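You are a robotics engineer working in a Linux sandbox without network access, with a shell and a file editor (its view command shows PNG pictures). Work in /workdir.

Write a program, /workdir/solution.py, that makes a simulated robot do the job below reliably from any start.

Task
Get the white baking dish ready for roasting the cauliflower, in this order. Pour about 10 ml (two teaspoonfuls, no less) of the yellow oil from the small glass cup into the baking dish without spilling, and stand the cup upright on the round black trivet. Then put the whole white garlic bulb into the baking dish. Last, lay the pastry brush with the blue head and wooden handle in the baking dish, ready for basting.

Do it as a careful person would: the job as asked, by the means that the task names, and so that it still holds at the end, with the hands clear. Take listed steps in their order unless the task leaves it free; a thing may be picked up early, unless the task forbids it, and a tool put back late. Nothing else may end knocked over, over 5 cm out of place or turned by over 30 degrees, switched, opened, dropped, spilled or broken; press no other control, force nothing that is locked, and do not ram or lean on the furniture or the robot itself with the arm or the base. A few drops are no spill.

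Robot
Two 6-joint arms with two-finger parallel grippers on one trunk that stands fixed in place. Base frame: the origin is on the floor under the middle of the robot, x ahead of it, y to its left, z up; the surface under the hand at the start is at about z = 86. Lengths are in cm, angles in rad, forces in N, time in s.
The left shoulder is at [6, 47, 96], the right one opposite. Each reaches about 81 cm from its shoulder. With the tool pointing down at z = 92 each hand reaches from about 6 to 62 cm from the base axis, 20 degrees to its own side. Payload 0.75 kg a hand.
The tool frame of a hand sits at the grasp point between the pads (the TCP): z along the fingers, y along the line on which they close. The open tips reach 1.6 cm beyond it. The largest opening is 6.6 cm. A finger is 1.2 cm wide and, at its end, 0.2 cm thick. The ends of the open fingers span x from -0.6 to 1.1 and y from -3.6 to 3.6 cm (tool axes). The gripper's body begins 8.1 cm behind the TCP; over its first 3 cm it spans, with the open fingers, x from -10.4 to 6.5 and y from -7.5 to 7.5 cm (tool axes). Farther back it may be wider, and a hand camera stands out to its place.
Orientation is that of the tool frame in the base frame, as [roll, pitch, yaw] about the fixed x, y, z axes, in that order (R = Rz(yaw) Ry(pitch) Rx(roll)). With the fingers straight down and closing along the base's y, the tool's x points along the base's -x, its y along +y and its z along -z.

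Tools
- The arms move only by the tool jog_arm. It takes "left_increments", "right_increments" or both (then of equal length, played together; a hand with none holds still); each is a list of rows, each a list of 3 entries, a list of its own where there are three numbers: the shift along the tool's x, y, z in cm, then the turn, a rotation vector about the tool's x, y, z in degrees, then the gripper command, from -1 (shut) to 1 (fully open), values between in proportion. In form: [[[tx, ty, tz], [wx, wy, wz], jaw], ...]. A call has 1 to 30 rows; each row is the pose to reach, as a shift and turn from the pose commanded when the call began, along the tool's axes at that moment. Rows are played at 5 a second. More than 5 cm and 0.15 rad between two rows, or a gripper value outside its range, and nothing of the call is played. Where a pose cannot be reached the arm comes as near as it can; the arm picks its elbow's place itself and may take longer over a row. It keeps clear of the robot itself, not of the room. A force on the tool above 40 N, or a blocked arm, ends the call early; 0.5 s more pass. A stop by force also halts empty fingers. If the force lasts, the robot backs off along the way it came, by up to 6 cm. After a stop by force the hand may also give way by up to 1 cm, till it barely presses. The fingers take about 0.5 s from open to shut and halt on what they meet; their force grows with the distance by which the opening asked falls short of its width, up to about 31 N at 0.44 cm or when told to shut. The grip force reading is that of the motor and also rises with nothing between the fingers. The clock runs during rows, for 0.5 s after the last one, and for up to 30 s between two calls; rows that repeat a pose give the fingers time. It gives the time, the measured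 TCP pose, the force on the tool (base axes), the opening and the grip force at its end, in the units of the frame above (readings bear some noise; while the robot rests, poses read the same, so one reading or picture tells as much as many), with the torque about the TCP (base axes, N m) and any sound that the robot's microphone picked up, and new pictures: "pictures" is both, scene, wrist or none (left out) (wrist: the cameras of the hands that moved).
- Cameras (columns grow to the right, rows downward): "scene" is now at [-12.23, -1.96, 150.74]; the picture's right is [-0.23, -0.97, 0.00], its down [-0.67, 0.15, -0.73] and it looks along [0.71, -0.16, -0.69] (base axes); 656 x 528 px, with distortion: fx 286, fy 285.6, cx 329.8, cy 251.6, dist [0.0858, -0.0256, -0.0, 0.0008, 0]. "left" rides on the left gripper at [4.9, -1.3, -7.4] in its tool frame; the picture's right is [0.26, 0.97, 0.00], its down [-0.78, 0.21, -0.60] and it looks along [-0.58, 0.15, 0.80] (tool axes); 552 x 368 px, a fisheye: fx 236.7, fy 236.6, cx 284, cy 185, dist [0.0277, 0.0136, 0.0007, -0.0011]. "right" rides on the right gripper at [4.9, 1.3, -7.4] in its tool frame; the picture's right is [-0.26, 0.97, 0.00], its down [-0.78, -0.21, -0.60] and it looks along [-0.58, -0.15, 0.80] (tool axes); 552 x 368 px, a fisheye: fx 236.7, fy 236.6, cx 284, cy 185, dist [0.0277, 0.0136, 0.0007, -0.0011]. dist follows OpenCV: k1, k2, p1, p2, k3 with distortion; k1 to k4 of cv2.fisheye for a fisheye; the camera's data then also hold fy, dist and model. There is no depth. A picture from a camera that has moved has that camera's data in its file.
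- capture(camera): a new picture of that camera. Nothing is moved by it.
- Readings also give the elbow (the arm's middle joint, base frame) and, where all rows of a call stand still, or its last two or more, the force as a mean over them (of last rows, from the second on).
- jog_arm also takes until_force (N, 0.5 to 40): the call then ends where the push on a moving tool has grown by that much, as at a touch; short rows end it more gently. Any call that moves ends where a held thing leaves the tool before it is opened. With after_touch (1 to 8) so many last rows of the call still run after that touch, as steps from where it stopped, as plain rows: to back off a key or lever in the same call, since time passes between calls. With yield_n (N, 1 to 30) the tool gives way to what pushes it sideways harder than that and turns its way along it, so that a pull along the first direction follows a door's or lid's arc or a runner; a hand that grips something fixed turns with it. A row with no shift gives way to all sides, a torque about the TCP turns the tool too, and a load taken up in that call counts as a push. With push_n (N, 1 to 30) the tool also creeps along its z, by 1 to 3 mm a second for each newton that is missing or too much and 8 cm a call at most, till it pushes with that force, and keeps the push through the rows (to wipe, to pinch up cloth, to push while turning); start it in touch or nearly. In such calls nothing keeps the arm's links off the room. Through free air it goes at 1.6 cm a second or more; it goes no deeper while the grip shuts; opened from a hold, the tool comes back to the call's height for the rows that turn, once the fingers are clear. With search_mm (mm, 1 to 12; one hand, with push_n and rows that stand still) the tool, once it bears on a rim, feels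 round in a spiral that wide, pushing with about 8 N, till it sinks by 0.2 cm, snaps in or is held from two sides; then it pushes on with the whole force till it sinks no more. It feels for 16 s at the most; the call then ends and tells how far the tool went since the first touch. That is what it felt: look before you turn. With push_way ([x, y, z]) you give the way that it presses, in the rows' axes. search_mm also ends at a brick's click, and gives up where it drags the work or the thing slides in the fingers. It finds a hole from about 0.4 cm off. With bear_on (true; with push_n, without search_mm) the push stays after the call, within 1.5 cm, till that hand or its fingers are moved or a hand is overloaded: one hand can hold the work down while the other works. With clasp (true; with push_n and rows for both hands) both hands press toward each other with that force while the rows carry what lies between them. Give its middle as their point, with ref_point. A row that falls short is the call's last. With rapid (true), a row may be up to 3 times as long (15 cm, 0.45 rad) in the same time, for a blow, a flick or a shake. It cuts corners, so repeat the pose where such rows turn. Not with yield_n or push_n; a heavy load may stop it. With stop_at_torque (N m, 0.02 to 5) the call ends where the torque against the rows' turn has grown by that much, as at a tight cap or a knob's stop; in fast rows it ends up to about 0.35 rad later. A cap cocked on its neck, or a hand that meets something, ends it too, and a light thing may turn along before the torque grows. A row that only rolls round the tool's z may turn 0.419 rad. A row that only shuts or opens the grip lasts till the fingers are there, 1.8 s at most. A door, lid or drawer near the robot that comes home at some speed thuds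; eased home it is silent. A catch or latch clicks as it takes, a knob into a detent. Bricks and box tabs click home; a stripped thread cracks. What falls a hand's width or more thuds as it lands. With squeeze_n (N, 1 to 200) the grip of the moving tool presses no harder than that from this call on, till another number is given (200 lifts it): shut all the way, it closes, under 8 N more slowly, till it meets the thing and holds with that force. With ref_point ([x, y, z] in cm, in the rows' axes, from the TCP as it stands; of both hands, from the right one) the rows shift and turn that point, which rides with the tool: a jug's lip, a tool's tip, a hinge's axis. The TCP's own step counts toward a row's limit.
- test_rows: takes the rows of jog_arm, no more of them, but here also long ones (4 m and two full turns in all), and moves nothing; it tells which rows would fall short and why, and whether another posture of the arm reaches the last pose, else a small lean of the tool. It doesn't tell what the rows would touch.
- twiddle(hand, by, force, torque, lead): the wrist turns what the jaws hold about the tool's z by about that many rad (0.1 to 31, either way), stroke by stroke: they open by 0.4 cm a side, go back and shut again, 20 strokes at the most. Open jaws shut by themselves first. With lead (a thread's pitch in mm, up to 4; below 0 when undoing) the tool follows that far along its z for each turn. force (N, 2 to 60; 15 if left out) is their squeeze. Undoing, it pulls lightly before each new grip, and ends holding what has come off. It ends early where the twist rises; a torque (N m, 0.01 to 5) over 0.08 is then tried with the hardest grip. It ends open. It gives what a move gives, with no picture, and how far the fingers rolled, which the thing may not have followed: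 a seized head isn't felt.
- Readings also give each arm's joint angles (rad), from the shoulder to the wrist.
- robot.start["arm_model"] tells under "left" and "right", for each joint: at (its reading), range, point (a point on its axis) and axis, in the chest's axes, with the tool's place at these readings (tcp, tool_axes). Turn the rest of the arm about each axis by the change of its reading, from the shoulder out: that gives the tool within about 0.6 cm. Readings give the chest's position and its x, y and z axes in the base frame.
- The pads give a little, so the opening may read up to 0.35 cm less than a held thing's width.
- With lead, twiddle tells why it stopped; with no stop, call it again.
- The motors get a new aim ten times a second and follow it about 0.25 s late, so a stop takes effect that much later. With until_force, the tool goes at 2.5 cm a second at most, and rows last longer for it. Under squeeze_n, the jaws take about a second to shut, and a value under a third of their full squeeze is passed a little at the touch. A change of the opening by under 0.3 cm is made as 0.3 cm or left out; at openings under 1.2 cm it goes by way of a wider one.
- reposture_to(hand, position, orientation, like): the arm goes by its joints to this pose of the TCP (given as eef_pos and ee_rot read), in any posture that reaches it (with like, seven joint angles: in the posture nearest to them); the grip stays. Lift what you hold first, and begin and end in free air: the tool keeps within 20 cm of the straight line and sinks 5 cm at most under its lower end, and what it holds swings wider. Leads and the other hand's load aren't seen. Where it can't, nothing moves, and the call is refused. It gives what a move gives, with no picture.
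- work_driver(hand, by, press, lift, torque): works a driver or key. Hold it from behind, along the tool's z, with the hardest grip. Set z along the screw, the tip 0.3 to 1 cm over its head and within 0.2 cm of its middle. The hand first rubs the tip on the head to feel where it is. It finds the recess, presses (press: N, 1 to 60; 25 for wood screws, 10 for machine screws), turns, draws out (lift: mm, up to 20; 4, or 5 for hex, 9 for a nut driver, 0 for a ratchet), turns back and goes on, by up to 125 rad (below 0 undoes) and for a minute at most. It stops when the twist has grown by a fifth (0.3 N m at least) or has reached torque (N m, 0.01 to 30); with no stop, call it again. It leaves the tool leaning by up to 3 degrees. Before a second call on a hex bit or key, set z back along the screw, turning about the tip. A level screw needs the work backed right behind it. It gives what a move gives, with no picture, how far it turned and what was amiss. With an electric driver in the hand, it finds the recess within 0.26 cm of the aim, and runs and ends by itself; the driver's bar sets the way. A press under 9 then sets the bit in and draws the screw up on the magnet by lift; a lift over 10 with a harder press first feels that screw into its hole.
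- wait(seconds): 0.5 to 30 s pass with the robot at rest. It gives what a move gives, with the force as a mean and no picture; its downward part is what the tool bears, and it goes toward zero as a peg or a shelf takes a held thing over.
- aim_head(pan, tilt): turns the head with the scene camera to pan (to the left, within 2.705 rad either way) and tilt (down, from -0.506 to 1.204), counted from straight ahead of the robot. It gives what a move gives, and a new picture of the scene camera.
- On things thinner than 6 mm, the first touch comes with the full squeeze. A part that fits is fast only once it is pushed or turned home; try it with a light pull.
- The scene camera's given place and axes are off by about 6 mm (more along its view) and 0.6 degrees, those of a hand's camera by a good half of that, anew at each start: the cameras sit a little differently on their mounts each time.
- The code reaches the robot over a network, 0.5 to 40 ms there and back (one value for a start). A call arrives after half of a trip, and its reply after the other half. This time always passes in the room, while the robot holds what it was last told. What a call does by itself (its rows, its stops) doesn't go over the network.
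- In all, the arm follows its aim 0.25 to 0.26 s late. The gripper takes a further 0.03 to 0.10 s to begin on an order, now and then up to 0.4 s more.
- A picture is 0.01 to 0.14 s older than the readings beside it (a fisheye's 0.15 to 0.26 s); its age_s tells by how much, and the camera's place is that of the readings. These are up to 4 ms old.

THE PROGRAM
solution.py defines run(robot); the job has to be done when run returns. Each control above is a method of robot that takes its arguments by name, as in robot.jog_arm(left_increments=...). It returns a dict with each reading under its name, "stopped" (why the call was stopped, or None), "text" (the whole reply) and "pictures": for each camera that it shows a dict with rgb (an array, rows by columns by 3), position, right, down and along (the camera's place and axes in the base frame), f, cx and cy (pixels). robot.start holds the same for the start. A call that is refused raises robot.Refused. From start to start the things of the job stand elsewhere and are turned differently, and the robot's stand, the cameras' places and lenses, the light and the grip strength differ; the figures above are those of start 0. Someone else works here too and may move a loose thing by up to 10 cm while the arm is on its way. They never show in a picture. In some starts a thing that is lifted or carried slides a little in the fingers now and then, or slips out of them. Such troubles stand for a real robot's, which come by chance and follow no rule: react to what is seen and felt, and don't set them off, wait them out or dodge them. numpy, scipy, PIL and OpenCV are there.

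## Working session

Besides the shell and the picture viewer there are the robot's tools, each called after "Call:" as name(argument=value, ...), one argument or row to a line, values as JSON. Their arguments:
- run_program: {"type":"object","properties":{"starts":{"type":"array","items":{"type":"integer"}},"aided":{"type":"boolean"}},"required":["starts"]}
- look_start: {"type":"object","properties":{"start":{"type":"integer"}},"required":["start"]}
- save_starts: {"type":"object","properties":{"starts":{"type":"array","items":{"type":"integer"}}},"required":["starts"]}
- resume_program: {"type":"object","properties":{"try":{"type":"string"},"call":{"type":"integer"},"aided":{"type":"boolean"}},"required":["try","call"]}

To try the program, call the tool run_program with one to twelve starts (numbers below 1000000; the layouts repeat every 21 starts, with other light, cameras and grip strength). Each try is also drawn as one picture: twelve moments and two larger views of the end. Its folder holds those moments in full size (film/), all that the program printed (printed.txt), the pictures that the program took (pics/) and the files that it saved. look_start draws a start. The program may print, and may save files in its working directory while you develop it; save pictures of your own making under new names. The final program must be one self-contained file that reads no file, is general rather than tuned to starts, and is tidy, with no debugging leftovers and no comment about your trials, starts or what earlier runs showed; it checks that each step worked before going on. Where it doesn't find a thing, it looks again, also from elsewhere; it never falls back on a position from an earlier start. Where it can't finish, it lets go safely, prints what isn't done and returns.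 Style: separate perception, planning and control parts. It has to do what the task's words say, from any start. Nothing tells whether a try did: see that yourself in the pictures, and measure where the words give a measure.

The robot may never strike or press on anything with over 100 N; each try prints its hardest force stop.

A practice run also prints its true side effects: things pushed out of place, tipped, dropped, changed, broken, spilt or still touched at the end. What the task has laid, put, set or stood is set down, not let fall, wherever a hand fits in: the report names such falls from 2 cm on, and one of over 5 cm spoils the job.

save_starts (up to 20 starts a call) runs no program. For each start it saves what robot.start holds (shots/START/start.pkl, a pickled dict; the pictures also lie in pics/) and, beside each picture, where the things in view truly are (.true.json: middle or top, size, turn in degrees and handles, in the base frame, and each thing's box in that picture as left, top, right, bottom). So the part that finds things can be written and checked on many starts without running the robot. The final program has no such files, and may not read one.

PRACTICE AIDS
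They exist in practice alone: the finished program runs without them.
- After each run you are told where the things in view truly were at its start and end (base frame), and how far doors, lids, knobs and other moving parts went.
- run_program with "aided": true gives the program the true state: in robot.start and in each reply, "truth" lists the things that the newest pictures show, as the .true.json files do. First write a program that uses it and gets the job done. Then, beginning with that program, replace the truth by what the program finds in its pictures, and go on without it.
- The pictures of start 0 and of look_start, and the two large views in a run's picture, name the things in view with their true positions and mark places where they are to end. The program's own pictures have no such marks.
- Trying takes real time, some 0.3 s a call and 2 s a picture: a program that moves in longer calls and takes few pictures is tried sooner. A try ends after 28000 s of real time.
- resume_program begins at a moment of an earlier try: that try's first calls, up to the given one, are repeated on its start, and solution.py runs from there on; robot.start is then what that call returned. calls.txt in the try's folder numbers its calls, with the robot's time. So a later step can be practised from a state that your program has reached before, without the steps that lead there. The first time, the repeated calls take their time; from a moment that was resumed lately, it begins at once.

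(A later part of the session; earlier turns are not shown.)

View /workdir/dev/v.png

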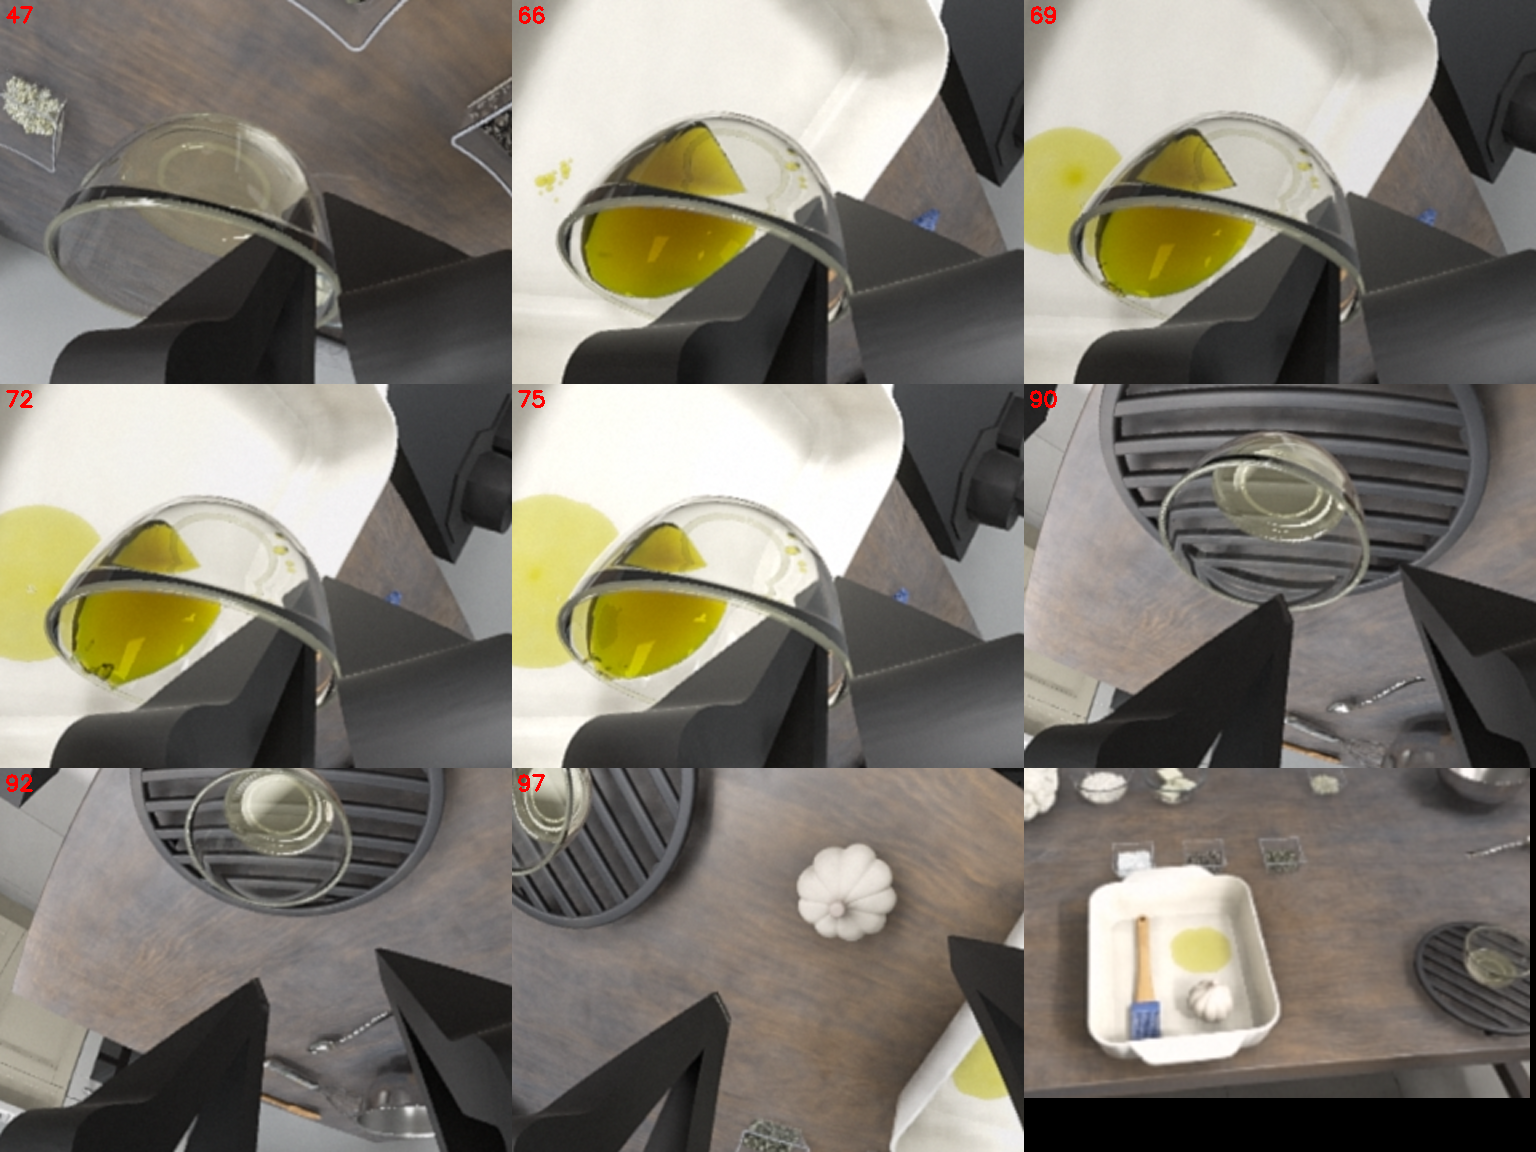

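```bash
cd /workdir; printf 'def run(robot):\n    robot.wait(seconds=0.5)\n' > solution.py; sed -n '44,48p;76,80p' runs/016_start15/calls.txt | cut -c1-100
```

```text
44 76.4 s jog_arm
45 77.7 s jog_arm
46 80.8 s jog_arm
47 80.8 s capture
48 81.1 s capture
76 112.2 s capture
77 114.2 s jog_arm
78 116.5 s jog_arm
79 116.5 s capture
80 116.5 s capture
```

Call:
resume_program(
  try="016_start15",
  call=51,
)

```text
start 15: the program ran to its end; ended at 87 s after 1 calls; force stops 0; side effects: oil cup is still touched; picture: runs/017_start15/film.png
truly, at the start (base frame, cm): glass oil cup middle [66.6, -20.1, 88.2], turned 88.0 degrees; baking dish middle [37.3, -4.0, 88.7], turned -179.0 degrees; trivet middle [32.9, -43.5, 86.9], turned -135.0 degrees; garlic bulb middle [33.4, -24.8, 88.6], turned 71.0 degrees; pastry brush middle [39.1, 24.6, 86.6], turned 133.0 degrees; hot plate dial middle [59.4, 55.5, 89.2], turned to -0.0 degrees (shut 0.0, open -240.0); steel pot middle [73.5, 58.5, 99.9], turned -90.0 degrees; seasoning dish middle [58.2, -21.8, 87.2], turned -91.0 degrees; pepper dish middle [58.8, -9.8, 87.2], turned -90.0 degrees; hot plate middle [73.4, 58.5, 89.7], turned -90.0 degrees
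truly, at the end (base frame, cm): glass oil cup middle [37.6, -5.8, 95.9], turned 114.0 degrees; baking dish middle [37.3, -4.0, 88.7], turned -179.0 degrees; trivet middle [32.9, -43.5, 86.9], turned -135.0 degrees; garlic bulb middle [33.4, -24.8, 88.6], turned 71.0 degrees; pastry brush middle [39.1, 24.6, 86.6], turned 133.0 degrees; pepper dish middle [58.8, -9.8, 87.2], turned -90.0 degrees; salt dish middle [59.0, 1.0, 87.2], turned -91.0 degrees; seasoning dish middle [58.2, -21.8, 87.2], turned -91.0 degrees; hot plate dial middle [59.4, 55.5, 89.2], turned to -0.0 degrees (shut 0.0, open -240.0); steel pot middle [73.5, 58.5, 99.9], turned -90.0 degrees; butter bowl middle [78.0, -6.9, 88.1], turned -90.0 degrees
truly, parts that move: hot plate dial turns from 0 (shut) to -240 (open) degrees: -0 at the start, -0 to -0 on the way, -0 at the end
```

Call:
resume_program(
  try="016_start15",
  call=79,
)

```text
start 15: the program ran to its end; ended at 118 s after 1 calls; force stops 0; side effects: oil cup is still touched; something was spilt; picture: runs/018_start15/film.png
truly, at the start (base frame, cm): glass oil cup middle [66.6, -20.1, 88.2], turned 88.0 degrees; baking dish middle [37.3, -4.0, 88.7], turned -179.0 degrees; trivet middle [32.9, -43.5, 86.9], turned -135.0 degrees; garlic bulb middle [33.4, -24.8, 88.6], turned 71.0 degrees; pastry brush middle [39.1, 24.6, 86.6], turned 133.0 degrees; hot plate dial middle [59.4, 55.5, 89.2], turned to -0.0 degrees (shut 0.0, open -240.0); steel pot middle [73.5, 58.5, 99.9], turned -90.0 degrees; seasoning dish middle [58.2, -21.8, 87.2], turned -91.0 degrees; pepper dish middle [58.8, -9.8, 87.2], turned -90.0 degrees; hot plate middle [73.4, 58.5, 89.7], turned -90.0 degrees
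truly, at the end (base frame, cm): glass oil cup middle [37.4, -5.9, 96.1], turned 114.0 degrees; baking dish middle [37.3, -4.0, 88.7], turned -179.0 degrees; trivet middle [32.9, -43.5, 86.9], turned -135.0 degrees; garlic bulb middle [33.4, -24.8, 88.6], turned 71.0 degrees; pastry brush middle [39.1, 24.6, 86.6], turned 133.0 degrees; pepper dish middle [58.8, -9.8, 87.2], turned -90.0 degrees; salt dish middle [59.0, 1.0, 87.2], turned -91.0 degrees; seasoning dish middle [58.2, -21.8, 87.2], turned -91.0 degrees; hot plate dial middle [59.4, 55.5, 89.2], turned to -0.0 degrees (shut 0.0, open -240.0); steel pot middle [73.5, 58.5, 99.9], turned -90.0 degrees; butter bowl middle [78.0, -6.9, 88.1], turned -90.0 degrees
truly, parts that move: hot plate dial turns from 0 (shut) to -240 (open) degrees: -0 at the start, -0 to -0 on the way, -0 at the end
```

Call:
resume_program(
  try="016_start15",
  call=63,
)

```text
start 15: the program ran to its end; ended at 101 s after 1 calls; force stops 0; side effects: oil cup tipped; oil cup is still touched; picture: runs/019_start15/film.png
truly, at the start (base frame, cm): glass oil cup middle [66.6, -20.1, 88.2], turned 88.0 degrees; baking dish middle [37.3, -4.0, 88.7], turned -179.0 degrees; trivet middle [32.9, -43.5, 86.9], turned -135.0 degrees; garlic bulb middle [33.4, -24.8, 88.6], turned 71.0 degrees; pastry brush middle [39.1, 24.6, 86.6], turned 133.0 degrees; hot plate dial middle [59.4, 55.5, 89.2], turned to -0.0 degrees (shut 0.0, open -240.0); steel pot middle [73.5, 58.5, 99.9], turned -90.0 degrees; seasoning dish middle [58.2, -21.8, 87.2], turned -91.0 degrees; pepper dish middle [58.8, -9.8, 87.2], turned -90.0 degrees; hot plate middle [73.4, 58.5, 89.7], turned -90.0 degrees
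truly, at the end (base frame, cm): glass oil cup middle [37.3, -5.8, 95.5], turned 106.0 degrees; baking dish middle [37.3, -4.0, 88.7], turned -179.0 degrees; trivet middle [32.9, -43.5, 86.9], turned -135.0 degrees; garlic bulb middle [33.4, -24.8, 88.6], turned 71.0 degrees; pastry brush middle [39.1, 24.6, 86.6], turned 133.0 degrees; pepper dish middle [58.8, -9.8, 87.2], turned -90.0 degrees; salt dish middle [59.0, 1.0, 87.2], turned -91.0 degrees; seasoning dish middle [58.2, -21.8, 87.2], turned -91.0 degrees; hot plate dial middle [59.4, 55.5, 89.2], turned to -0.0 degrees (shut 0.0, open -240.0); steel pot middle [73.5, 58.5, 99.9], turned -90.0 degrees; butter bowl middle [78.0, -6.9, 88.1], turned -90.0 degrees
truly, parts that move: hot plate dial turns from 0 (shut) to -240 (open) degrees: -0 at the start, -0 to -0 on the way, -0 at the end
```

Call:
resume_program(
  try="016_start15",
  call=72,
)

```text
start 15: the program ran to its end; ended at 110 s after 1 calls; force stops 0; side effects: oil cup tipped; oil cup is still touched; something was spilt; picture: runs/020_start15/film.png
truly, at the start (base frame, cm): glass oil cup middle [66.6, -20.1, 88.2], turned 88.0 degrees; baking dish middle [37.3, -4.0, 88.7], turned -179.0 degrees; trivet middle [32.9, -43.5, 86.9], turned -135.0 degrees; garlic bulb middle [33.4, -24.8, 88.6], turned 71.0 degrees; pastry brush middle [39.1, 24.6, 86.6], turned 133.0 degrees; hot plate dial middle [59.4, 55.5, 89.2], turned to -0.0 degrees (shut 0.0, open -240.0); steel pot middle [73.5, 58.5, 99.9], turned -90.0 degrees; seasoning dish middle [58.2, -21.8, 87.2], turned -91.0 degrees; pepper dish middle [58.8, -9.8, 87.2], turned -90.0 degrees; hot plate middle [73.4, 58.5, 89.7], turned -90.0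 degrees
truly, at the end (base frame, cm): glass oil cup middle [37.5, -5.9, 95.5], turned 98.0 degrees; baking dish middle [37.3, -4.0, 88.7], turned -179.0 degrees; trivet middle [32.9, -43.5, 86.9], turned -135.0 degrees; garlic bulb middle [33.4, -24.8, 88.6], turned 71.0 degrees; pastry brush middle [39.1, 24.6, 86.6], turned 133.0 degrees; pepper dish middle [58.8, -9.8, 87.2], turned -90.0 degrees; salt dish middle [59.0, 1.0, 87.2], turned -91.0 degrees; seasoning dish middle [58.2, -21.8, 87.2], turned -91.0 degrees; hot plate dial middle [59.4, 55.5, 89.2], turned to -0.0 degrees (shut 0.0, open -240.0); butter bowl middle [78.0, -6.9, 88.1], turned -90.0 degrees; steel pot middle [73.5, 58.5, 99.9], turned -90.0 degrees
truly, parts that move: hot plate dial turns from 0 (shut) to -240 (open) degrees: -0 at the start, -0 to -0 on the way, -0 at the end
```

```bash
cd /workdir/runs; for r in 006 007 008 009 010 011; do echo == $r; wc -l ${r}_start0/calls.txt; tail -1 ${r}_start0/calls.txt; cut -c1-150 ${r}_start0/log.txt 2>/dev/null | tail -12; done
```

```text
== 006
20 006_start0/calls.txt
20 28.1 s capture
move right [ 75.75 -26.34  94.42] err [ 0.04 -0.08 -0.68] [-0.4   0.88  0.1 ] F [6.0, 0.2, -2.0] w 3.3 0.0 q [ 0.28  0.96  0.65  0.15  0.7  -0.71] Non
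move right [ 75.75 -26.34  94.42] err [ 0.01  0.16 -1.04] [-0.35  0.48 -0.03] F [36.2, 9.5, -1.2] w 3.3 0.0 q [ 0.28  0.96  0.67  0.15  0.67 -0.7 ] No
move right [ 75.75 -26.34  94.42] err [-0.16  0.27  0.09] [0.3  0.15 0.08] F [26.7, 7.9, -1.8] w 3.3 0.1 q [ 0.28  0.94  0.68  0.16  0.68 -0.71] None 
move right [ 75.75 -26.34  91.42] err [0.07 0.04 1.51] [ 0.31 -1.34 -0.05] F [18.0, 5.7, 1.6] w 3.3 0.0 q [ 0.28  0.94  0.75  0.19  0.59 -0.75] None t
move right [ 75.75 -26.34  91.42] err [ 0.08 -0.06  1.42] [ 0.29 -1.34  0.02] F [-23.5, -4.5, 0.6] w 3.3 0.0 q [ 0.28  0.94  0.75  0.19  0.59 -0.75] N
move right [ 75.75 -26.34  91.42] err [-0.06 -0.14 -0.12] [-0.01  0.36  0.22] F [-21.9, -4.3, 0.7] w 3.3 0.1 q [ 0.27  0.96  0.74  0.2   0.6  -0.76] N
move right [ 75.75 -26.34  89.92] err [ 0.17 -0.22  0.54] [-0.19 -0.37 -0.44] F [4.8, 0.0, 4.7] w 3.3 0.0 q [ 0.28  0.97  0.76  0.18  0.56 -0.75] None
move right [ 75.75 -26.34  89.92] err [ 0.08  0.05 -0.27] [ 0.23 -0.03  0.22] F [-21.9, -6.0, 1.6] w 3.3 0.1 q [ 0.28  0.98  0.76  0.22  0.56 -0.78] N
move right [ 75.75 -26.34  89.92] err [-0.04  0.02 -0.58] [0.13 0.36 0.22] F [6.8, 2.3, 2.1] w 3.3 0.1 q [ 0.28  0.98  0.77  0.22  0.56 -0.78] None t 
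move right [ 75.7  -26.32  89.33] err [-0.02 -0.05 -0.  ] [-0.21  0.16 -0.03] F [-9.5, -2.2, -0.2] w 0.65 31.1 q [ 0.28  0.98  0.76  0.21  0.56 -0.77]
move right [ 75.75 -26.34  94.92] err [-0.17 -0.   -3.04] [-0.64  2.6  -0.23] F [-1.4, -0.2, -8.7] w 0.43 30.7 q [ 0.28  0.98  0.66  0.14  0.7  -0.69]
move right [ 70.75 -26.34  97.92] err [-0.13  0.08  0.45] [-0.08 -0.42 -0.14] F [27.0, 7.7, -0.8] w 0.32 30.8 q [ 0.3   0.66  1.07  0.16  0.55 -0.71] 
== 007
75 007_start0/calls.txt
75 95.1 s capture
move right [33.22 -3.59 98.62] err [-0.03 -0.07 -0.  ] [ 0.08 -0.17 -0.03] F [-9.1, -6.9, 0.9] w 0.3 31.2 q [ 0.71  0.34  1.74  1.2   1.03 -0.98] None
62 {'name': 'glass oil cup', 'centre': [33.4, -3.3, 94.5], 'size': [8.0, 8.0, 4.4], 'yaw': -133.0, 'tilt': 57, 'foot_top_z': [88.8, 100.2]} []
move right [33.54 -3.68 98.84] err [-0.08  0.14 -0.02] [ 0.07  0.02 -0.11] F [-10.8, -7.4, 0.4] w 0.3 30.8 q [ 0.7   0.36  1.72  1.22  1.07 -0.96] Non
65 {'name': 'glass oil cup', 'centre': [33.4, -3.2, 94.7], 'size': [8.0, 8.0, 4.4], 'yaw': -132.0, 'tilt': 60, 'foot_top_z': [88.9, 100.4]} []
move right [33.86 -3.78 99.04] err [-0.01 -0.06 -0.03] [-0.07 -0.07  0.02] F [-11.5, -6.7, -0.1] w 0.3 30.7 q [ 0.68  0.38  1.7   1.24  1.11 -0.93] No
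68 {'name': 'glass oil cup', 'centre': [33.6, -3.4, 94.9], 'size': [8.0, 8.0, 4.4], 'yaw': -131.0, 'tilt': 63, 'foot_top_z': [89.1, 100.7]} []
move right [34.2  -3.87 99.22] err [0.06 0.02 0.08] [-0.03  0.19 -0.08] F [-10.9, -7.6, 0.2] w 0.3 30.6 q [ 0.67  0.4   1.68  1.26  1.15 -0.9 ] None t
71 {'name': 'glass oil cup', 'centre': [33.7, -3.4, 95.2], 'size': [8.0, 8.0, 4.4], 'yaw': -129.0, 'tilt': 66, 'foot_top_z': [89.3, 101.0]} []
move right [34.54 -3.97 99.39] err [ 0.05 -0.02 -0.02] [-0.09  0.16  0.06] F [-11.9, -7.3, 0.8] w 0.3 31.1 q [ 0.66  0.42  1.67  1.28  1.19 -0.88] Non
74 {'name': 'glass oil cup', 'centre': [33.9, -3.4, 95.3], 'size': [8.0, 8.0, 4.4], 'yaw': -128.0, 'tilt': 69, 'foot_top_z': [89.5, 101.2]} []
move right [30.53 -2.81 97.27] err [ 0.41  0.1  -1.25] [-0.73  0.92 -0.2 ] F [11.6, 11.4, -4.4] w 0.3 30.9 q [ 0.94  0.19  1.9   0.88  0.48 -1.08] Non
move right [ 30.25  -2.73 100.03] err [-0.06 -0.11  0.12] [-0.45 -0.14  0.08] F [7.6, 14.2, -0.3] w 0.3 31.1 q [ 1.11  0.07  1.93 -0.14  0.28 -0.33] N
== 008
54 008_start0/calls.txt
54 74.9 s capture
move right [30.53 -2.81 97.27] err [ 0.39  0.15 -1.34] [-0.69  1.66 -0.12] F [11.1, 12.7, -3.6] w 0.28 30.8 q [ 0.93  0.2   1.9   0.88  0.5  -1.08] No
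move right [ 30.25  -2.73 100.03] err [-0.07 -0.03  0.  ] [-0.4  -0.39 -0.24] F [7.6, 11.6, -3.1] w 0.28 30.9 q [ 1.11  0.07  1.93 -0.18  0.27 -0.29] 
== 009
37 009_start0/calls.txt
37 58.6 s capture
move right [30.89  1.95 97.08] err [-0.04 -0.13 -0.  ] [-0.02 -0.42  0.08] F [-10.1, -11.2, -0.7] w 0.28 30.7 q [ 0.91  0.34  1.7   1.06  0.71 -0.98] 
move right [33.85  1.09 99.44] err [-0.03  0.23 -0.07] [-0.06 -0.01  0.34] F [-12.0, -8.9, -0.5] w 0.28 31.0 q [ 0.76  0.51  1.52  1.3   1.12 -0.8 ] N
move right [37.55  0.02 99.94] err [ 0.19 -0.03 -0.01] [-0.18  0.18 -0.12] F [-4.3, -3.9, 0.9] w 0.28 30.9 q [ 0.65  0.7   1.4   1.57  1.42 -0.57] Non
{'name': 'glass oil cup', 'centre': [35.0, 1.4, 96.9], 'size': [8.0, 8.0, 4.4], 'yaw': -113.0, 'tilt': 100, 'foot_top_z': [91.0, 102.7]}
move right [ 42.97  -9.97 104.64] err [ 0.33 -0.04 -1.42] [-0.21  2.15 -0.2 ] F [15.6, 8.4, 1.8] w 0.28 30.8 q [ 0.61  0.22  1.6   0.7   0.86 -1.08] N
== 010
38 010_start0/calls.txt
38 61.3 s capture
move right [ 29.97  -2.97 100.64] err [ 0.38 -0.29 -1.73] [-1.44  1.38 -0.46] F [0.7, 1.4, -9.3] w 0.28 30.8 q [ 0.97  0.11  1.89  0.62  0.48 -0.86] N
move right [ 41.48 -22.18 100.64] err [0.11 0.64 0.63] [ 1.33 -0.19  0.84] F [12.5, 7.0, 0.0] w 0.26 30.8 q [ 0.48 -0.12  2.1   0.75  0.51 -1.02] None
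move right [ 42.52 -23.09  97.08] err [-0.29 -0.28  1.07] [ 0.4  -1.46 -0.41] F [-6.0, -0.1, 2.2] w 0.25 31.3 q [ 0.28  0.03  2.11  1.15  0.82 -1.24] 
move right [ 44.85 -25.12  99.44] err [-0.06  0.15 -0.14] [0.03 0.25 0.21] F [-11.8, 0.0, 1.4] w 0.24 30.8 q [ 0.12  0.26  1.93  1.27  1.26 -1.  ] Non
move right [ 47.75 -27.65  99.94] err [ 0.1  -0.   -0.09] [0.15 0.18 0.31] F [-11.7, 1.0, 2.4] w 0.23 30.9 q [ 0.02  0.5   1.78  1.46  1.59 -0.75] Non
{'name': 'glass oil cup', 'centre': [46.3, -24.9, 96.7], 'size': [8.0, 8.0, 4.4], 'yaw': -143.0, 'tilt': 101, 'foot_top_z': [90.8, 102.5]}
move right [ 41.48 -22.18 104.64] err [ 0.41  0.08 -0.86] [-0.62  1.24 -0.36] F [14.4, 4.4, 1.1] w 0.23 31.4 q [ 0.48 -0.14  2.02  0.55  0.6  -0.8 ] N
== 011
53 011_start0/calls.txt
53 113.2 s capture
move right [30.69  0.45 97.08] err [-0.11 -0.11 -0.13] [-0.39 -0.25  0.41] F [-10.4, -10.5, -0.2] w 0.28 31.3 q [ 0.89  0.31  1.75  1.07  0.73 -1.01] 
move right [31.73  0.15 98.21] err [ 0.15 -0.02 -0.08] [-0.06 -0.14 -0.18] F [-11.6, -10.9, 0.4] w 0.28 30.8 q [ 0.82  0.36  1.68  1.17  0.9  -0.95] N
48.1 {'name': 'glass oil cup', 'centre': [32.5, 0.6, 94.1], 'size': [8.0, 8.0, 4.4], 'yaw': -137.0, 'tilt': 54, 'foot_top_z': [88.7, 99.6]}
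49.6 {'name': 'glass oil cup', 'centre': [32.5, 0.6, 94.2], 'size': [8.0, 8.0, 4.4], 'yaw': -137.0, 'tilt': 54, 'foot_top_z': [88.7, 99.6]}
51.2 {'name': 'glass oil cup', 'centre': [32.6, 0.6, 94.2], 'size': [8.0, 8.0, 4.4], 'yaw': -137.0, 'tilt': 54, 'foot_top_z': [88.7, 99.6]}
52.7 {'name': 'glass oil cup', 'centre': [32.6, 0.7, 94.2], 'size': [8.0, 8.0, 4.4], 'yaw': -137.0, 'tilt': 54, 'foot_top_z': [88.7, 99.6]}
move right [30.33  0.56 96.54] err [ 0.28  0.05 -1.4 ] [-0.83  1.62 -0.27] F [11.4, 13.5, -3.3] w 0.28 30.7 q [ 0.92  0.33  1.76  1.05  0.66 -1.04] No
move right [ 38.94 -20.58 102.69] err [-0.18  0.08  0.42] [ 0.83 -0.05  0.53] F [11.9, 7.9, 0.3] w 0.25 31.1 q [ 0.64 -0.23  2.15  0.3   0.38 -0.74] N
```

```bash
cd /workdir/dev; ls; wc -l src/*.py; cat src/a_geometry.py src/b_camera.py
```

```text
ba.py
ba2.txt
ba6.txt
ba_005_start0.pkl
ba_005_start2.pkl
ba_005_start6.pkl
base.py
base2.py
cal0.py
cam.py
e1.py
e2.py
e3.py
e4.py
e5.py
e6.py
e6h.py
e7.py
fake.py
fitm.py
harness.py
held.py
kin.py
lib.py
list.py
m0.png
m1.png
mk.py
mont.py
pud.py
src
t.py
t2.py
tf.py
v.png
v2.png
x_none.py
x_survey.py
  179 src/a_geometry.py
  245 src/b_camera.py
  264 src/c_finders.py
  201 src/d_planning.py
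  188 src/e_control.py
  287 src/f_job.py
 1364 total
"""Pour oil into the baking dish, stand the cup on the trivet, add the garlic and the brush.

Parts, from top to bottom: geometry, perception, planning, control, the job.
Lengths are in cm, in the robot's base frame. Angles are in degrees, joint angles in rad.
"""
import math
from dataclasses import dataclass
from functools import cached_property
from itertools import product

import cv2
import numpy as np
from scipy.optimize import least_squares
from scipy.spatial.transform import Rotation

TABLE_Z = 86.0
TABLE_X, TABLE_Y = (20.0, 92.0), (-75.0, 60.0)  # the part of the table that is searched

CUP_HEIGHT = 4.4
CUP_RADIUS = 4.0
CUP_RIM_RADIUS = 3.87
CUP_RIM_HEIGHT = 4.3
CUP_WALL_SLANT = 15.0
CUP_PROFILE = np.array([[0.0, 2.0], [0.5, 2.55], [1.0, 2.95], [2.0, 3.45], [3.0, 3.75], [4.4, 4.0]])  # height, radius
DISH_HALF_SIZE = np.array([13.1, 11.0])
DISH_HALF_SPAN = 15.5  # with its handles
DISH_HEIGHT = 5.5
DISH_FLOOR_Z = TABLE_Z + 0.6
OIL_FILM = 0.227  # depth of a puddle of oil on the dish's floor
TRIVET_RADIUS = 9.0
TRIVET_TOP_Z = TABLE_Z + 1.8
GARLIC_RADIUS = 2.8
GARLIC_WAIST = 2.0  # height of its widest part
BRUSH_LENGTH = 20.6
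BRUSH_HEAD_LENGTH = 6.0
BRUSH_THICKNESS = 1.1
FINGER_CORNERS = np.array([[0.8, 3.42, 1.6], [0.8, -3.42, 1.6]])  # of the open fingertips, in the tool frame


class Trouble(Exception):
    """A step cannot be finished."""


class Setback(Trouble):
    """Something went wrong that another attempt may put right."""


# ======================================================================================
# Geometry
# ======================================================================================

UP = np.array([0.0, 0.0, 1.0])
FINGERS_DOWN = np.diag([-1.0, 1.0, -1.0])
JOINTS = [0, 1, 3, 4, 5, 6]


def rotation(vector):
    return Rotation.from_rotvec(vector).as_matrix()


def rotation_vector(matrix):
    return Rotation.from_matrix(matrix).as_rotvec()


def turn(axis, degrees):
    axis = np.eye(3)["xyz".index(axis)] if isinstance(axis, str) else axis
    return rotation(axis * math.radians(degrees))


def heading(degrees):
    return np.array([math.cos(math.radians(degrees)), math.sin(math.radians(degrees)), 0.0])


def bearing(vector):
    return math.degrees(math.atan2(vector[1], vector[0]))


def wrapped(degrees, period=360.0):
    return (degrees + period / 2) % period - period / 2


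def at_height(xy, z):
    xy = np.asarray(xy, float)[..., :2]
    return np.concatenate([xy, np.full(xy.shape[:-1] + (1,), float(z))], -1)


def apart(a, b):
    """Horizontal distance."""
    return float(np.hypot(a[0] - b[0], a[1] - b[1]))


def circle(radius, count):
    angles = np.linspace(0, 2 * np.pi, count, endpoint=False)
    return radius * np.stack([np.cos(angles), np.sin(angles), 0 * angles], -1)


def orthonormal(matrix):
    u, _, vt = np.linalg.svd(np.asarray(matrix, float))
    return u @ vt


@dataclass
class Pose:
    position: np.ndarray
    axes: np.ndarray

    def __matmul__(self, other):
        return Pose(self.position + self.axes @ other.position, self.axes @ other.axes)

    def inverse(self):
        return Pose(-self.axes.T @ self.position, self.axes.T)

    def place(self, points):
        return np.asarray(points, float) @ self.axes.T + self.position

    def shifted(self, shift):
        return Pose(self.position + shift, self.axes)

    def nudged(self, change):
        """Shifted by change[:3] and turned by change[3:] (rad), along its own axes."""
        return self @ Pose(np.asarray(change[:3]), rotation(change[3:]))

    def toward(self, other, share):
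        swing = rotation_vector(other.axes @ self.axes.T)
        return Pose(self.position + share * (other.position - self.position), rotation(share * swing) @ self.axes)

    def gap(self, other):
        """Distance (cm) and angle (rad) to another pose."""
        return (np.linalg.norm(other.position - self.position),
                np.linalg.norm(rotation_vector(other.axes @ self.axes.T)))


class Kinematics:
    """The six joints of one arm, from the model that the robot reports."""

    def __init__(self, start, hand):
        model, chest = start["arm_model"][hand], np.array(start["chest position"])
        self.rest = np.array(model["at"])[JOINTS]
        self.limits = np.array(model["range"])[JOINTS]
        self.points = np.array(model["point"])[JOINTS] + chest
        axes = np.array(model["axis"])[JOINTS]
        self.axes = axes / np.linalg.norm(axes, axis=1, keepdims=True)
        self.tool = Pose(np.array(model["tcp"]) + chest, orthonormal(np.array(model["tool_axes"]).T))
        self.shoulder = self.points[1]

    def chain(self, joints):
        """The tool's pose, and a point and the axis of each joint."""
        frame, points, axes = Pose(np.zeros(3), np.eye(3)), [], []
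        for point, axis, swing in zip(self.points, self.axes, rotation(self.axes * (joints - self.rest)[:, None])):
            points.append(frame.place(point))
            axes.append(frame.axes @ axis)
            frame = frame @ Pose(point - swing @ point, swing)
        return frame @ self.tool, np.array(points), np.array(axes)

    def forward(self, joints):
        return self.chain(joints)[0]

    def inverse(self, pose, seed):
        """The joint angles near the seed that reach the pose, or None."""
        joints = np.array(seed, float)
        for _ in range(50):
            tool, points, axes = self.chain(joints)
            error = np.r_[pose.position - tool.position, 20 * rotation_vector(pose.axes @ tool.axes.T)]
            if np.abs(error).max() < 0.005:
                inside = (joints > self.limits[:, 0] + 0.06) & (joints < self.limits[:, 1] - 0.06)
                return joints if inside.all() else None
            jacobian = np.r_[np.cross(axes, tool.position - points).T, 20 * axes.T]
            step = np.linalg.solve(jacobian.T @ jacobian + 0.05 * np.eye(6), jacobian.T @ error)
            joints += step * min(1.0, 0.3 / np.abs(step).max())
        return None

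    def posture(self, pose):
        """The joint angles for a pose with the elbow up and the wrist bent down, or None."""
        wrist = pose.position - 20 * pose.axes[:, 2]
        seed = np.array([math.radians(bearing(wrist - self.shoulder)) * self.axes[0, 2], 0.2, 1.5, 0.0, 1.0, 0.0])
        tool, _, axes = self.chain(seed)
        seed[5] = rotation_vector(pose.axes @ tool.axes.T) @ axes[5]
        return self.inverse(pose, seed)


# ======================================================================================
# Perception: cameras and their calibration
# ======================================================================================

BLACK = 58.0


class Camera:
    """One picture with its lens and its place."""

    def __init__(self, picture):
        self.rgb = np.asarray(picture["rgb"])[..., :3].astype(np.float32)
        self.reported = Pose(np.array(picture["position"], float),
                             orthonormal(np.array([picture["right"], picture["down"], picture["along"]]).T))
        self.pose = self.reported
        self.focal = np.array([picture["f"], picture.get("fy", picture["f"])])
        self.centre = np.array([picture["cx"], picture["cy"]])
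        self.dist = np.array(picture.get("dist", np.zeros(5)), float)
        self.fisheye = picture.get("model") == "fisheye"

    def project(self, points):
        """Pixels of base-frame points."""
        return self.pixels(self.pose.inverse().place(points))

    def pixels(self, points):
        """Pixels of points in the camera's own frame; those that the lens cannot see land outside the picture."""
        x, y, z = np.moveaxis(points, -1, 0)
        k, radius = self.dist, np.hypot(x, y) + 1e-9
        angle = np.arctan2(radius, z)
        if self.fisheye:
            a2 = angle ** 2
            scale = angle * (1 + a2 * (k[0] + a2 * (k[1] + a2 * (k[2] + a2 * k[3])))) / radius
            u, v = x * scale, y * scale
        else:
            a, b = x / np.maximum(z, 1e-3), y / np.maximum(z, 1e-3)
            r2 = a * a + b * b
            gain = 1 + r2 * (k[0] + r2 * (k[1] + r2 * k[4]))
            u = a * gain + 2 * k[2] * a * b + k[3] * (r2 + 2 * a * a)
            v = b * gain + k[2] * (r2 + 2 * b * b) + 2 * k[3] * a * b
        return np.where((angle < 1.08)[..., None], np.stack([u, v], -1) * self.focal + self.centre, -99.0)

    def sample(self, image, points, outside=0.0):
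        """The values of an image of this camera where it sees the points (an array of rows by columns by 3)."""
        pixels = self.project(points).astype(np.float32)
        return cv2.remap(image, pixels[..., 0], pixels[..., 1], cv2.INTER_LINEAR,
                         borderMode=cv2.BORDER_CONSTANT, borderValue=(outside,) * 4)

    @cached_property
    def tones(self):
        """Log colours, counted from those of the table's wood."""
        shades = np.log(self.rgb + 8)
        table = self.sample(shades, Grid(TABLE_X, TABLE_Y, 1.0).points(TABLE_Z)).reshape(-1, 3)
        table = table[np.argsort(table.sum(1))]
        table = table[min(np.searchsorted(table.mean(1), math.log(BLACK + 8)), len(table) - 10):]
        return shades - table[int(0.35 * len(table)):int(0.6 * len(table))].mean(0)

    @cached_property
    def black(self):
        """The pixels on and beside black things, such as the robot itself."""
        return eroded(blurred(self.rgb.max(2), 1.0) > BLACK, 5) == 0

    @cached_property
    def bright(self):
        return self.tones.mean(2)

    @cached_property
    def warm(self):
        """Above zero for orange and yellow, below for blue."""
        return self.tones[..., 0] - self.tones[..., 2]

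    @cached_property
    def green(self):
        """About zero for all shades of the wood, above for olive and green."""
        return self.tones @ np.float32([-0.62, 1.0, -0.38])


class Grid:
    """A top view of a part of the table: rows run toward the robot, columns to its right."""

    def __init__(self, x_range, y_range, cell):
        self.corner, self.cell = np.array([x_range[1], y_range[1]], float), cell
        rows, columns = np.meshgrid(np.arange(round((x_range[1] - x_range[0]) / cell) + 1),
                                    np.arange(round((y_range[1] - y_range[0]) / cell) + 1), indexing="ij")
        self.xy = self.to_table(np.stack([rows, columns], -1))

    @classmethod
    def around(cls, centre, half, cell):
        return cls((centre[0] - half, centre[0] + half), (centre[1] - half, centre[1] + half), cell)

    def to_table(self, cells):
        return self.corner - np.asarray(cells, float) * self.cell

    def points(self, z):
        return at_height(self.xy, z)


def softened(error, scale):
    """An error whose square grows only slowly beyond the scale."""
    return np.sign(error) * scale * np.sqrt(np.log1p((error / scale) ** 2))


def blurred(image, sigma):
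    return cv2.GaussianBlur(image, (0, 0), sigma)


def eroded(mask, size):
    return cv2.erode(mask.astype(np.uint8), np.ones((size, size), np.uint8))


def largest_blob(mask):
    count, labels, stats, _ = cv2.connectedComponentsWithStats(mask.astype(np.uint8))
    return labels == 1 + stats[1:, cv2.CC_STAT_AREA].argmax() if count > 1 else labels > 0


def grain_map(camera, grid):
    """The wood grain seen from above, and where the camera sees it well."""
    grey = blurred(camera.rgb.mean(2), 1.5)
    points = grid.points(TABLE_Z)
    seen = camera.sample(grey, points)
    sight = points - camera.pose.position
    distance = np.linalg.norm(sight, axis=-1)
    steepness = -sight[..., 2] / distance
    sharp = (distance / camera.focal[0] / np.sqrt(steepness) < (0.26 if camera.fisheye else 0.5)) & (steepness > 0.33)
    wood = np.percentile(seen[sharp & (seen > 0)], 60)
    bare = eroded((grey > 0.55 * wood) & (grey < 1.7 * wood), 7).astype(np.float32)
    valid = ((camera.sample(bare, points) > 0.99) & sharp).astype(np.float32)
    shade = camera.sample(np.log(camera.rgb + 8).mean(2), points) * valid
    fine, coarse = (blurred(shade, sigma) / (blurred(valid, sigma) + 1e-4) for sigma in (1, 5))
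    return np.clip((fine - coarse) * valid, -0.08, 0.08), valid


def match_grain(first, second, reach, half=14, spacing=18):
    """Cells of two grain maps that show the same spot, as rows of four numbers."""
    usable = eroded(first[1], 2 * half + 1) & eroded(second[1], half)
    edge, found = half + reach, []
    for i, j in edge + spacing * np.argwhere(usable[edge:-edge:spacing, edge:-edge:spacing]):
        score = cv2.matchTemplate(second[0][i - edge:i + edge + 1, j - edge:j + edge + 1],
                                  first[0][i - half:i + half + 1, j - half:j + half + 1], cv2.TM_CCORR_NORMED)
        _, best, _, (x, y) = cv2.minMaxLoc(score)
        if best > 0.5 and 0 < x < 2 * reach and 0 < y < 2 * reach:
            fine = [0.5 * (a - b) / min(a + b - 2 * best, -1e-6)
                    for a, b in (score[[y - 1, y + 1], x], score[y, [x - 1, x + 1]])]
            found.append([i, j, i + y - reach + fine[0], j + x - reach + fine[1]])
    found = np.array(found)
    if len(found) < 12:
        return None
    warp, agreeing = cv2.findHomography(found[:, :2], found[:, 2:], cv2.RANSAC, 1.5)
    return found[agreeing[:, 0] > 0] if warp is not None and agreeing.sum() >= 10 else None


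def finger_corners(cameras, tool):
    """Pixels of the open fingers' two corners, from pictures of one hand camera; tool belongs to the first."""
    greys = [camera.rgb.mean(2) for camera in cameras]
    shade = np.median([grey / np.percentile(grey, 70) for grey in greys], 0).astype(np.float32)
    pixels = []
    for corner in FINGER_CORNERS:
        guess, beyond = cameras[0].project(tool.place([corner, corner + [0.3, -0.1 * np.sign(corner[1]), 0.3]]))
        patch = cv2.resize(cv2.getRectSubPix(shade, (50, 50), guess.tolist()), None, fx=4, fy=4,
                           interpolation=cv2.INTER_CUBIC)
        black = np.percentile(patch, 3)
        finger = largest_blob(patch < black + 0.5 * min(np.percentile(patch, 75) - black, 0.6))
        cells = np.argwhere(finger)[:, ::-1]
        outward = cells @ (beyond - guess) / np.linalg.norm(beyond - guess)
        pixels.append(guess + (cells[outward > outward.max() - 2].mean(0) - 99.5) / 4)
    return np.array(pixels)


class Calibration:
    """How far the joint readings and the cameras' mounts are off.

    The table's grain has to lie at the same place in every picture, and each hand camera has to see
    its fingertips where they are; that fixes all the numbers.
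    """

    SPANS = {"right": slice(0, 12), "left": slice(12, 24), "scene": slice(24, 30)}
    ARM_SPREAD = [0.03, 0.015, 0.015, 0.06, 0.04, 0.06] + [0.35] * 3 + [0.006] * 3
    SPREAD = np.array(2 * ARM_SPREAD + [0.6] * 3 + [0.01] * 3)

    def __init__(self, kinematics):
        self.kinematics = kinematics
        self.values = np.zeros(30)

    def joint_offsets(self, hand):
        return self.values[self.SPANS[hand]][:6]

    def true_pose(self, name, camera, joints, values=None):
        own = (self.values if values is None else values)[self.SPANS[name]]
        if name == "scene":
            return camera.reported.nudged(own)
        arm = self.kinematics[name]
        mount = arm.forward(joints).inverse() @ camera.reported
        return (arm.forward(joints + own[:6]) @ mount).nudged(own[6:])

    def fit(self, views):
        """Fit to views, each (camera name, camera, joint readings). Gives the matches per camera name."""
        grid, corners = Grid((20, 100), (-80, 65), 0.15), {}
        self._place(views)
        for hand in self.kinematics:
            first = next(index for index, view in enumerate(views) if view[0] == hand)
            tool = self.kinematics[hand].forward(views[first][2] + self.joint_offsets(hand))
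            corners[first] = finger_corners([camera for name, camera, _ in views if name == hand], tool)
        for reach, tolerance in ((30, 4.0), (12, 2.0), (5, 1.5)):
            owners, rays = self._matches(views, grid, reach)
            fit = least_squares(self._misfit, self.values, x_scale=self.SPREAD, max_nfev=25,
                                args=(views, owners, rays, corners, tolerance))
            self.values = fit.x
            self._place(views)
        good = np.abs(fit.fun[:2 * len(owners)]).reshape(-1, 2).max(1) < 1.0
        names = np.array([name for name, _, _ in views])[owners[good]]
        return {name: int((names == name).sum()) for name in self.SPANS}

    def _place(self, views):
        for name, camera, joints in views:
            camera.pose = self.true_pose(name, camera, joints)

    @staticmethod
    def _matches(views, grid, reach):
        maps = [grain_map(camera, grid) for _, camera, _ in views]
        owners, rays = [np.zeros((0, 2), int)], [np.zeros((0, 2, 3))]
        for i in range(len(views)):
            for j in range(i):
                cells = match_grain(maps[i], maps[j], reach)
                if cells is not None:
                    spots = at_height(grid.to_table(cells.reshape(-1, 2, 2)), TABLE_Z)
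                    owners.append(np.tile([i, j], (len(cells), 1)))
                    rays.append(np.stack([views[view][1].pose.inverse().place(spots[:, side])
                                          for side, view in enumerate((i, j))], 1))
        return np.concatenate(owners), np.concatenate(rays)

    def _misfit(self, values, views, owners, rays, corners, tolerance):
        poses = [self.true_pose(*view, values) for view in views]
        origins = np.array([pose.position for pose in poses])[owners]
        ways = np.einsum("nsij,nsj->nsi", np.array([pose.axes for pose in poses])[owners], rays)
        stretch = (TABLE_Z - origins[..., 2]) / ways[..., 2]
        spots = origins[..., :2] + ways[..., :2] * stretch[..., None]
        error = (spots[:, 0] - spots[:, 1]) / (0.08 * np.sqrt(np.abs(stretch.prod(1))))[:, None]
        misfits = [softened(error, tolerance).ravel()]
        for index, pixels in corners.items():
            hand, camera, joints = views[index]
            tool = self.kinematics[hand].forward(joints + values[self.SPANS[hand]][:6])
            seen = camera.pixels(poses[index].inverse().place(tool.place(FINGER_CORNERS)))
            misfits.append(8 * softened(seen - pixels, 4.0).ravel())
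        return np.concatenate(misfits + [3 * values / self.SPREAD])
```

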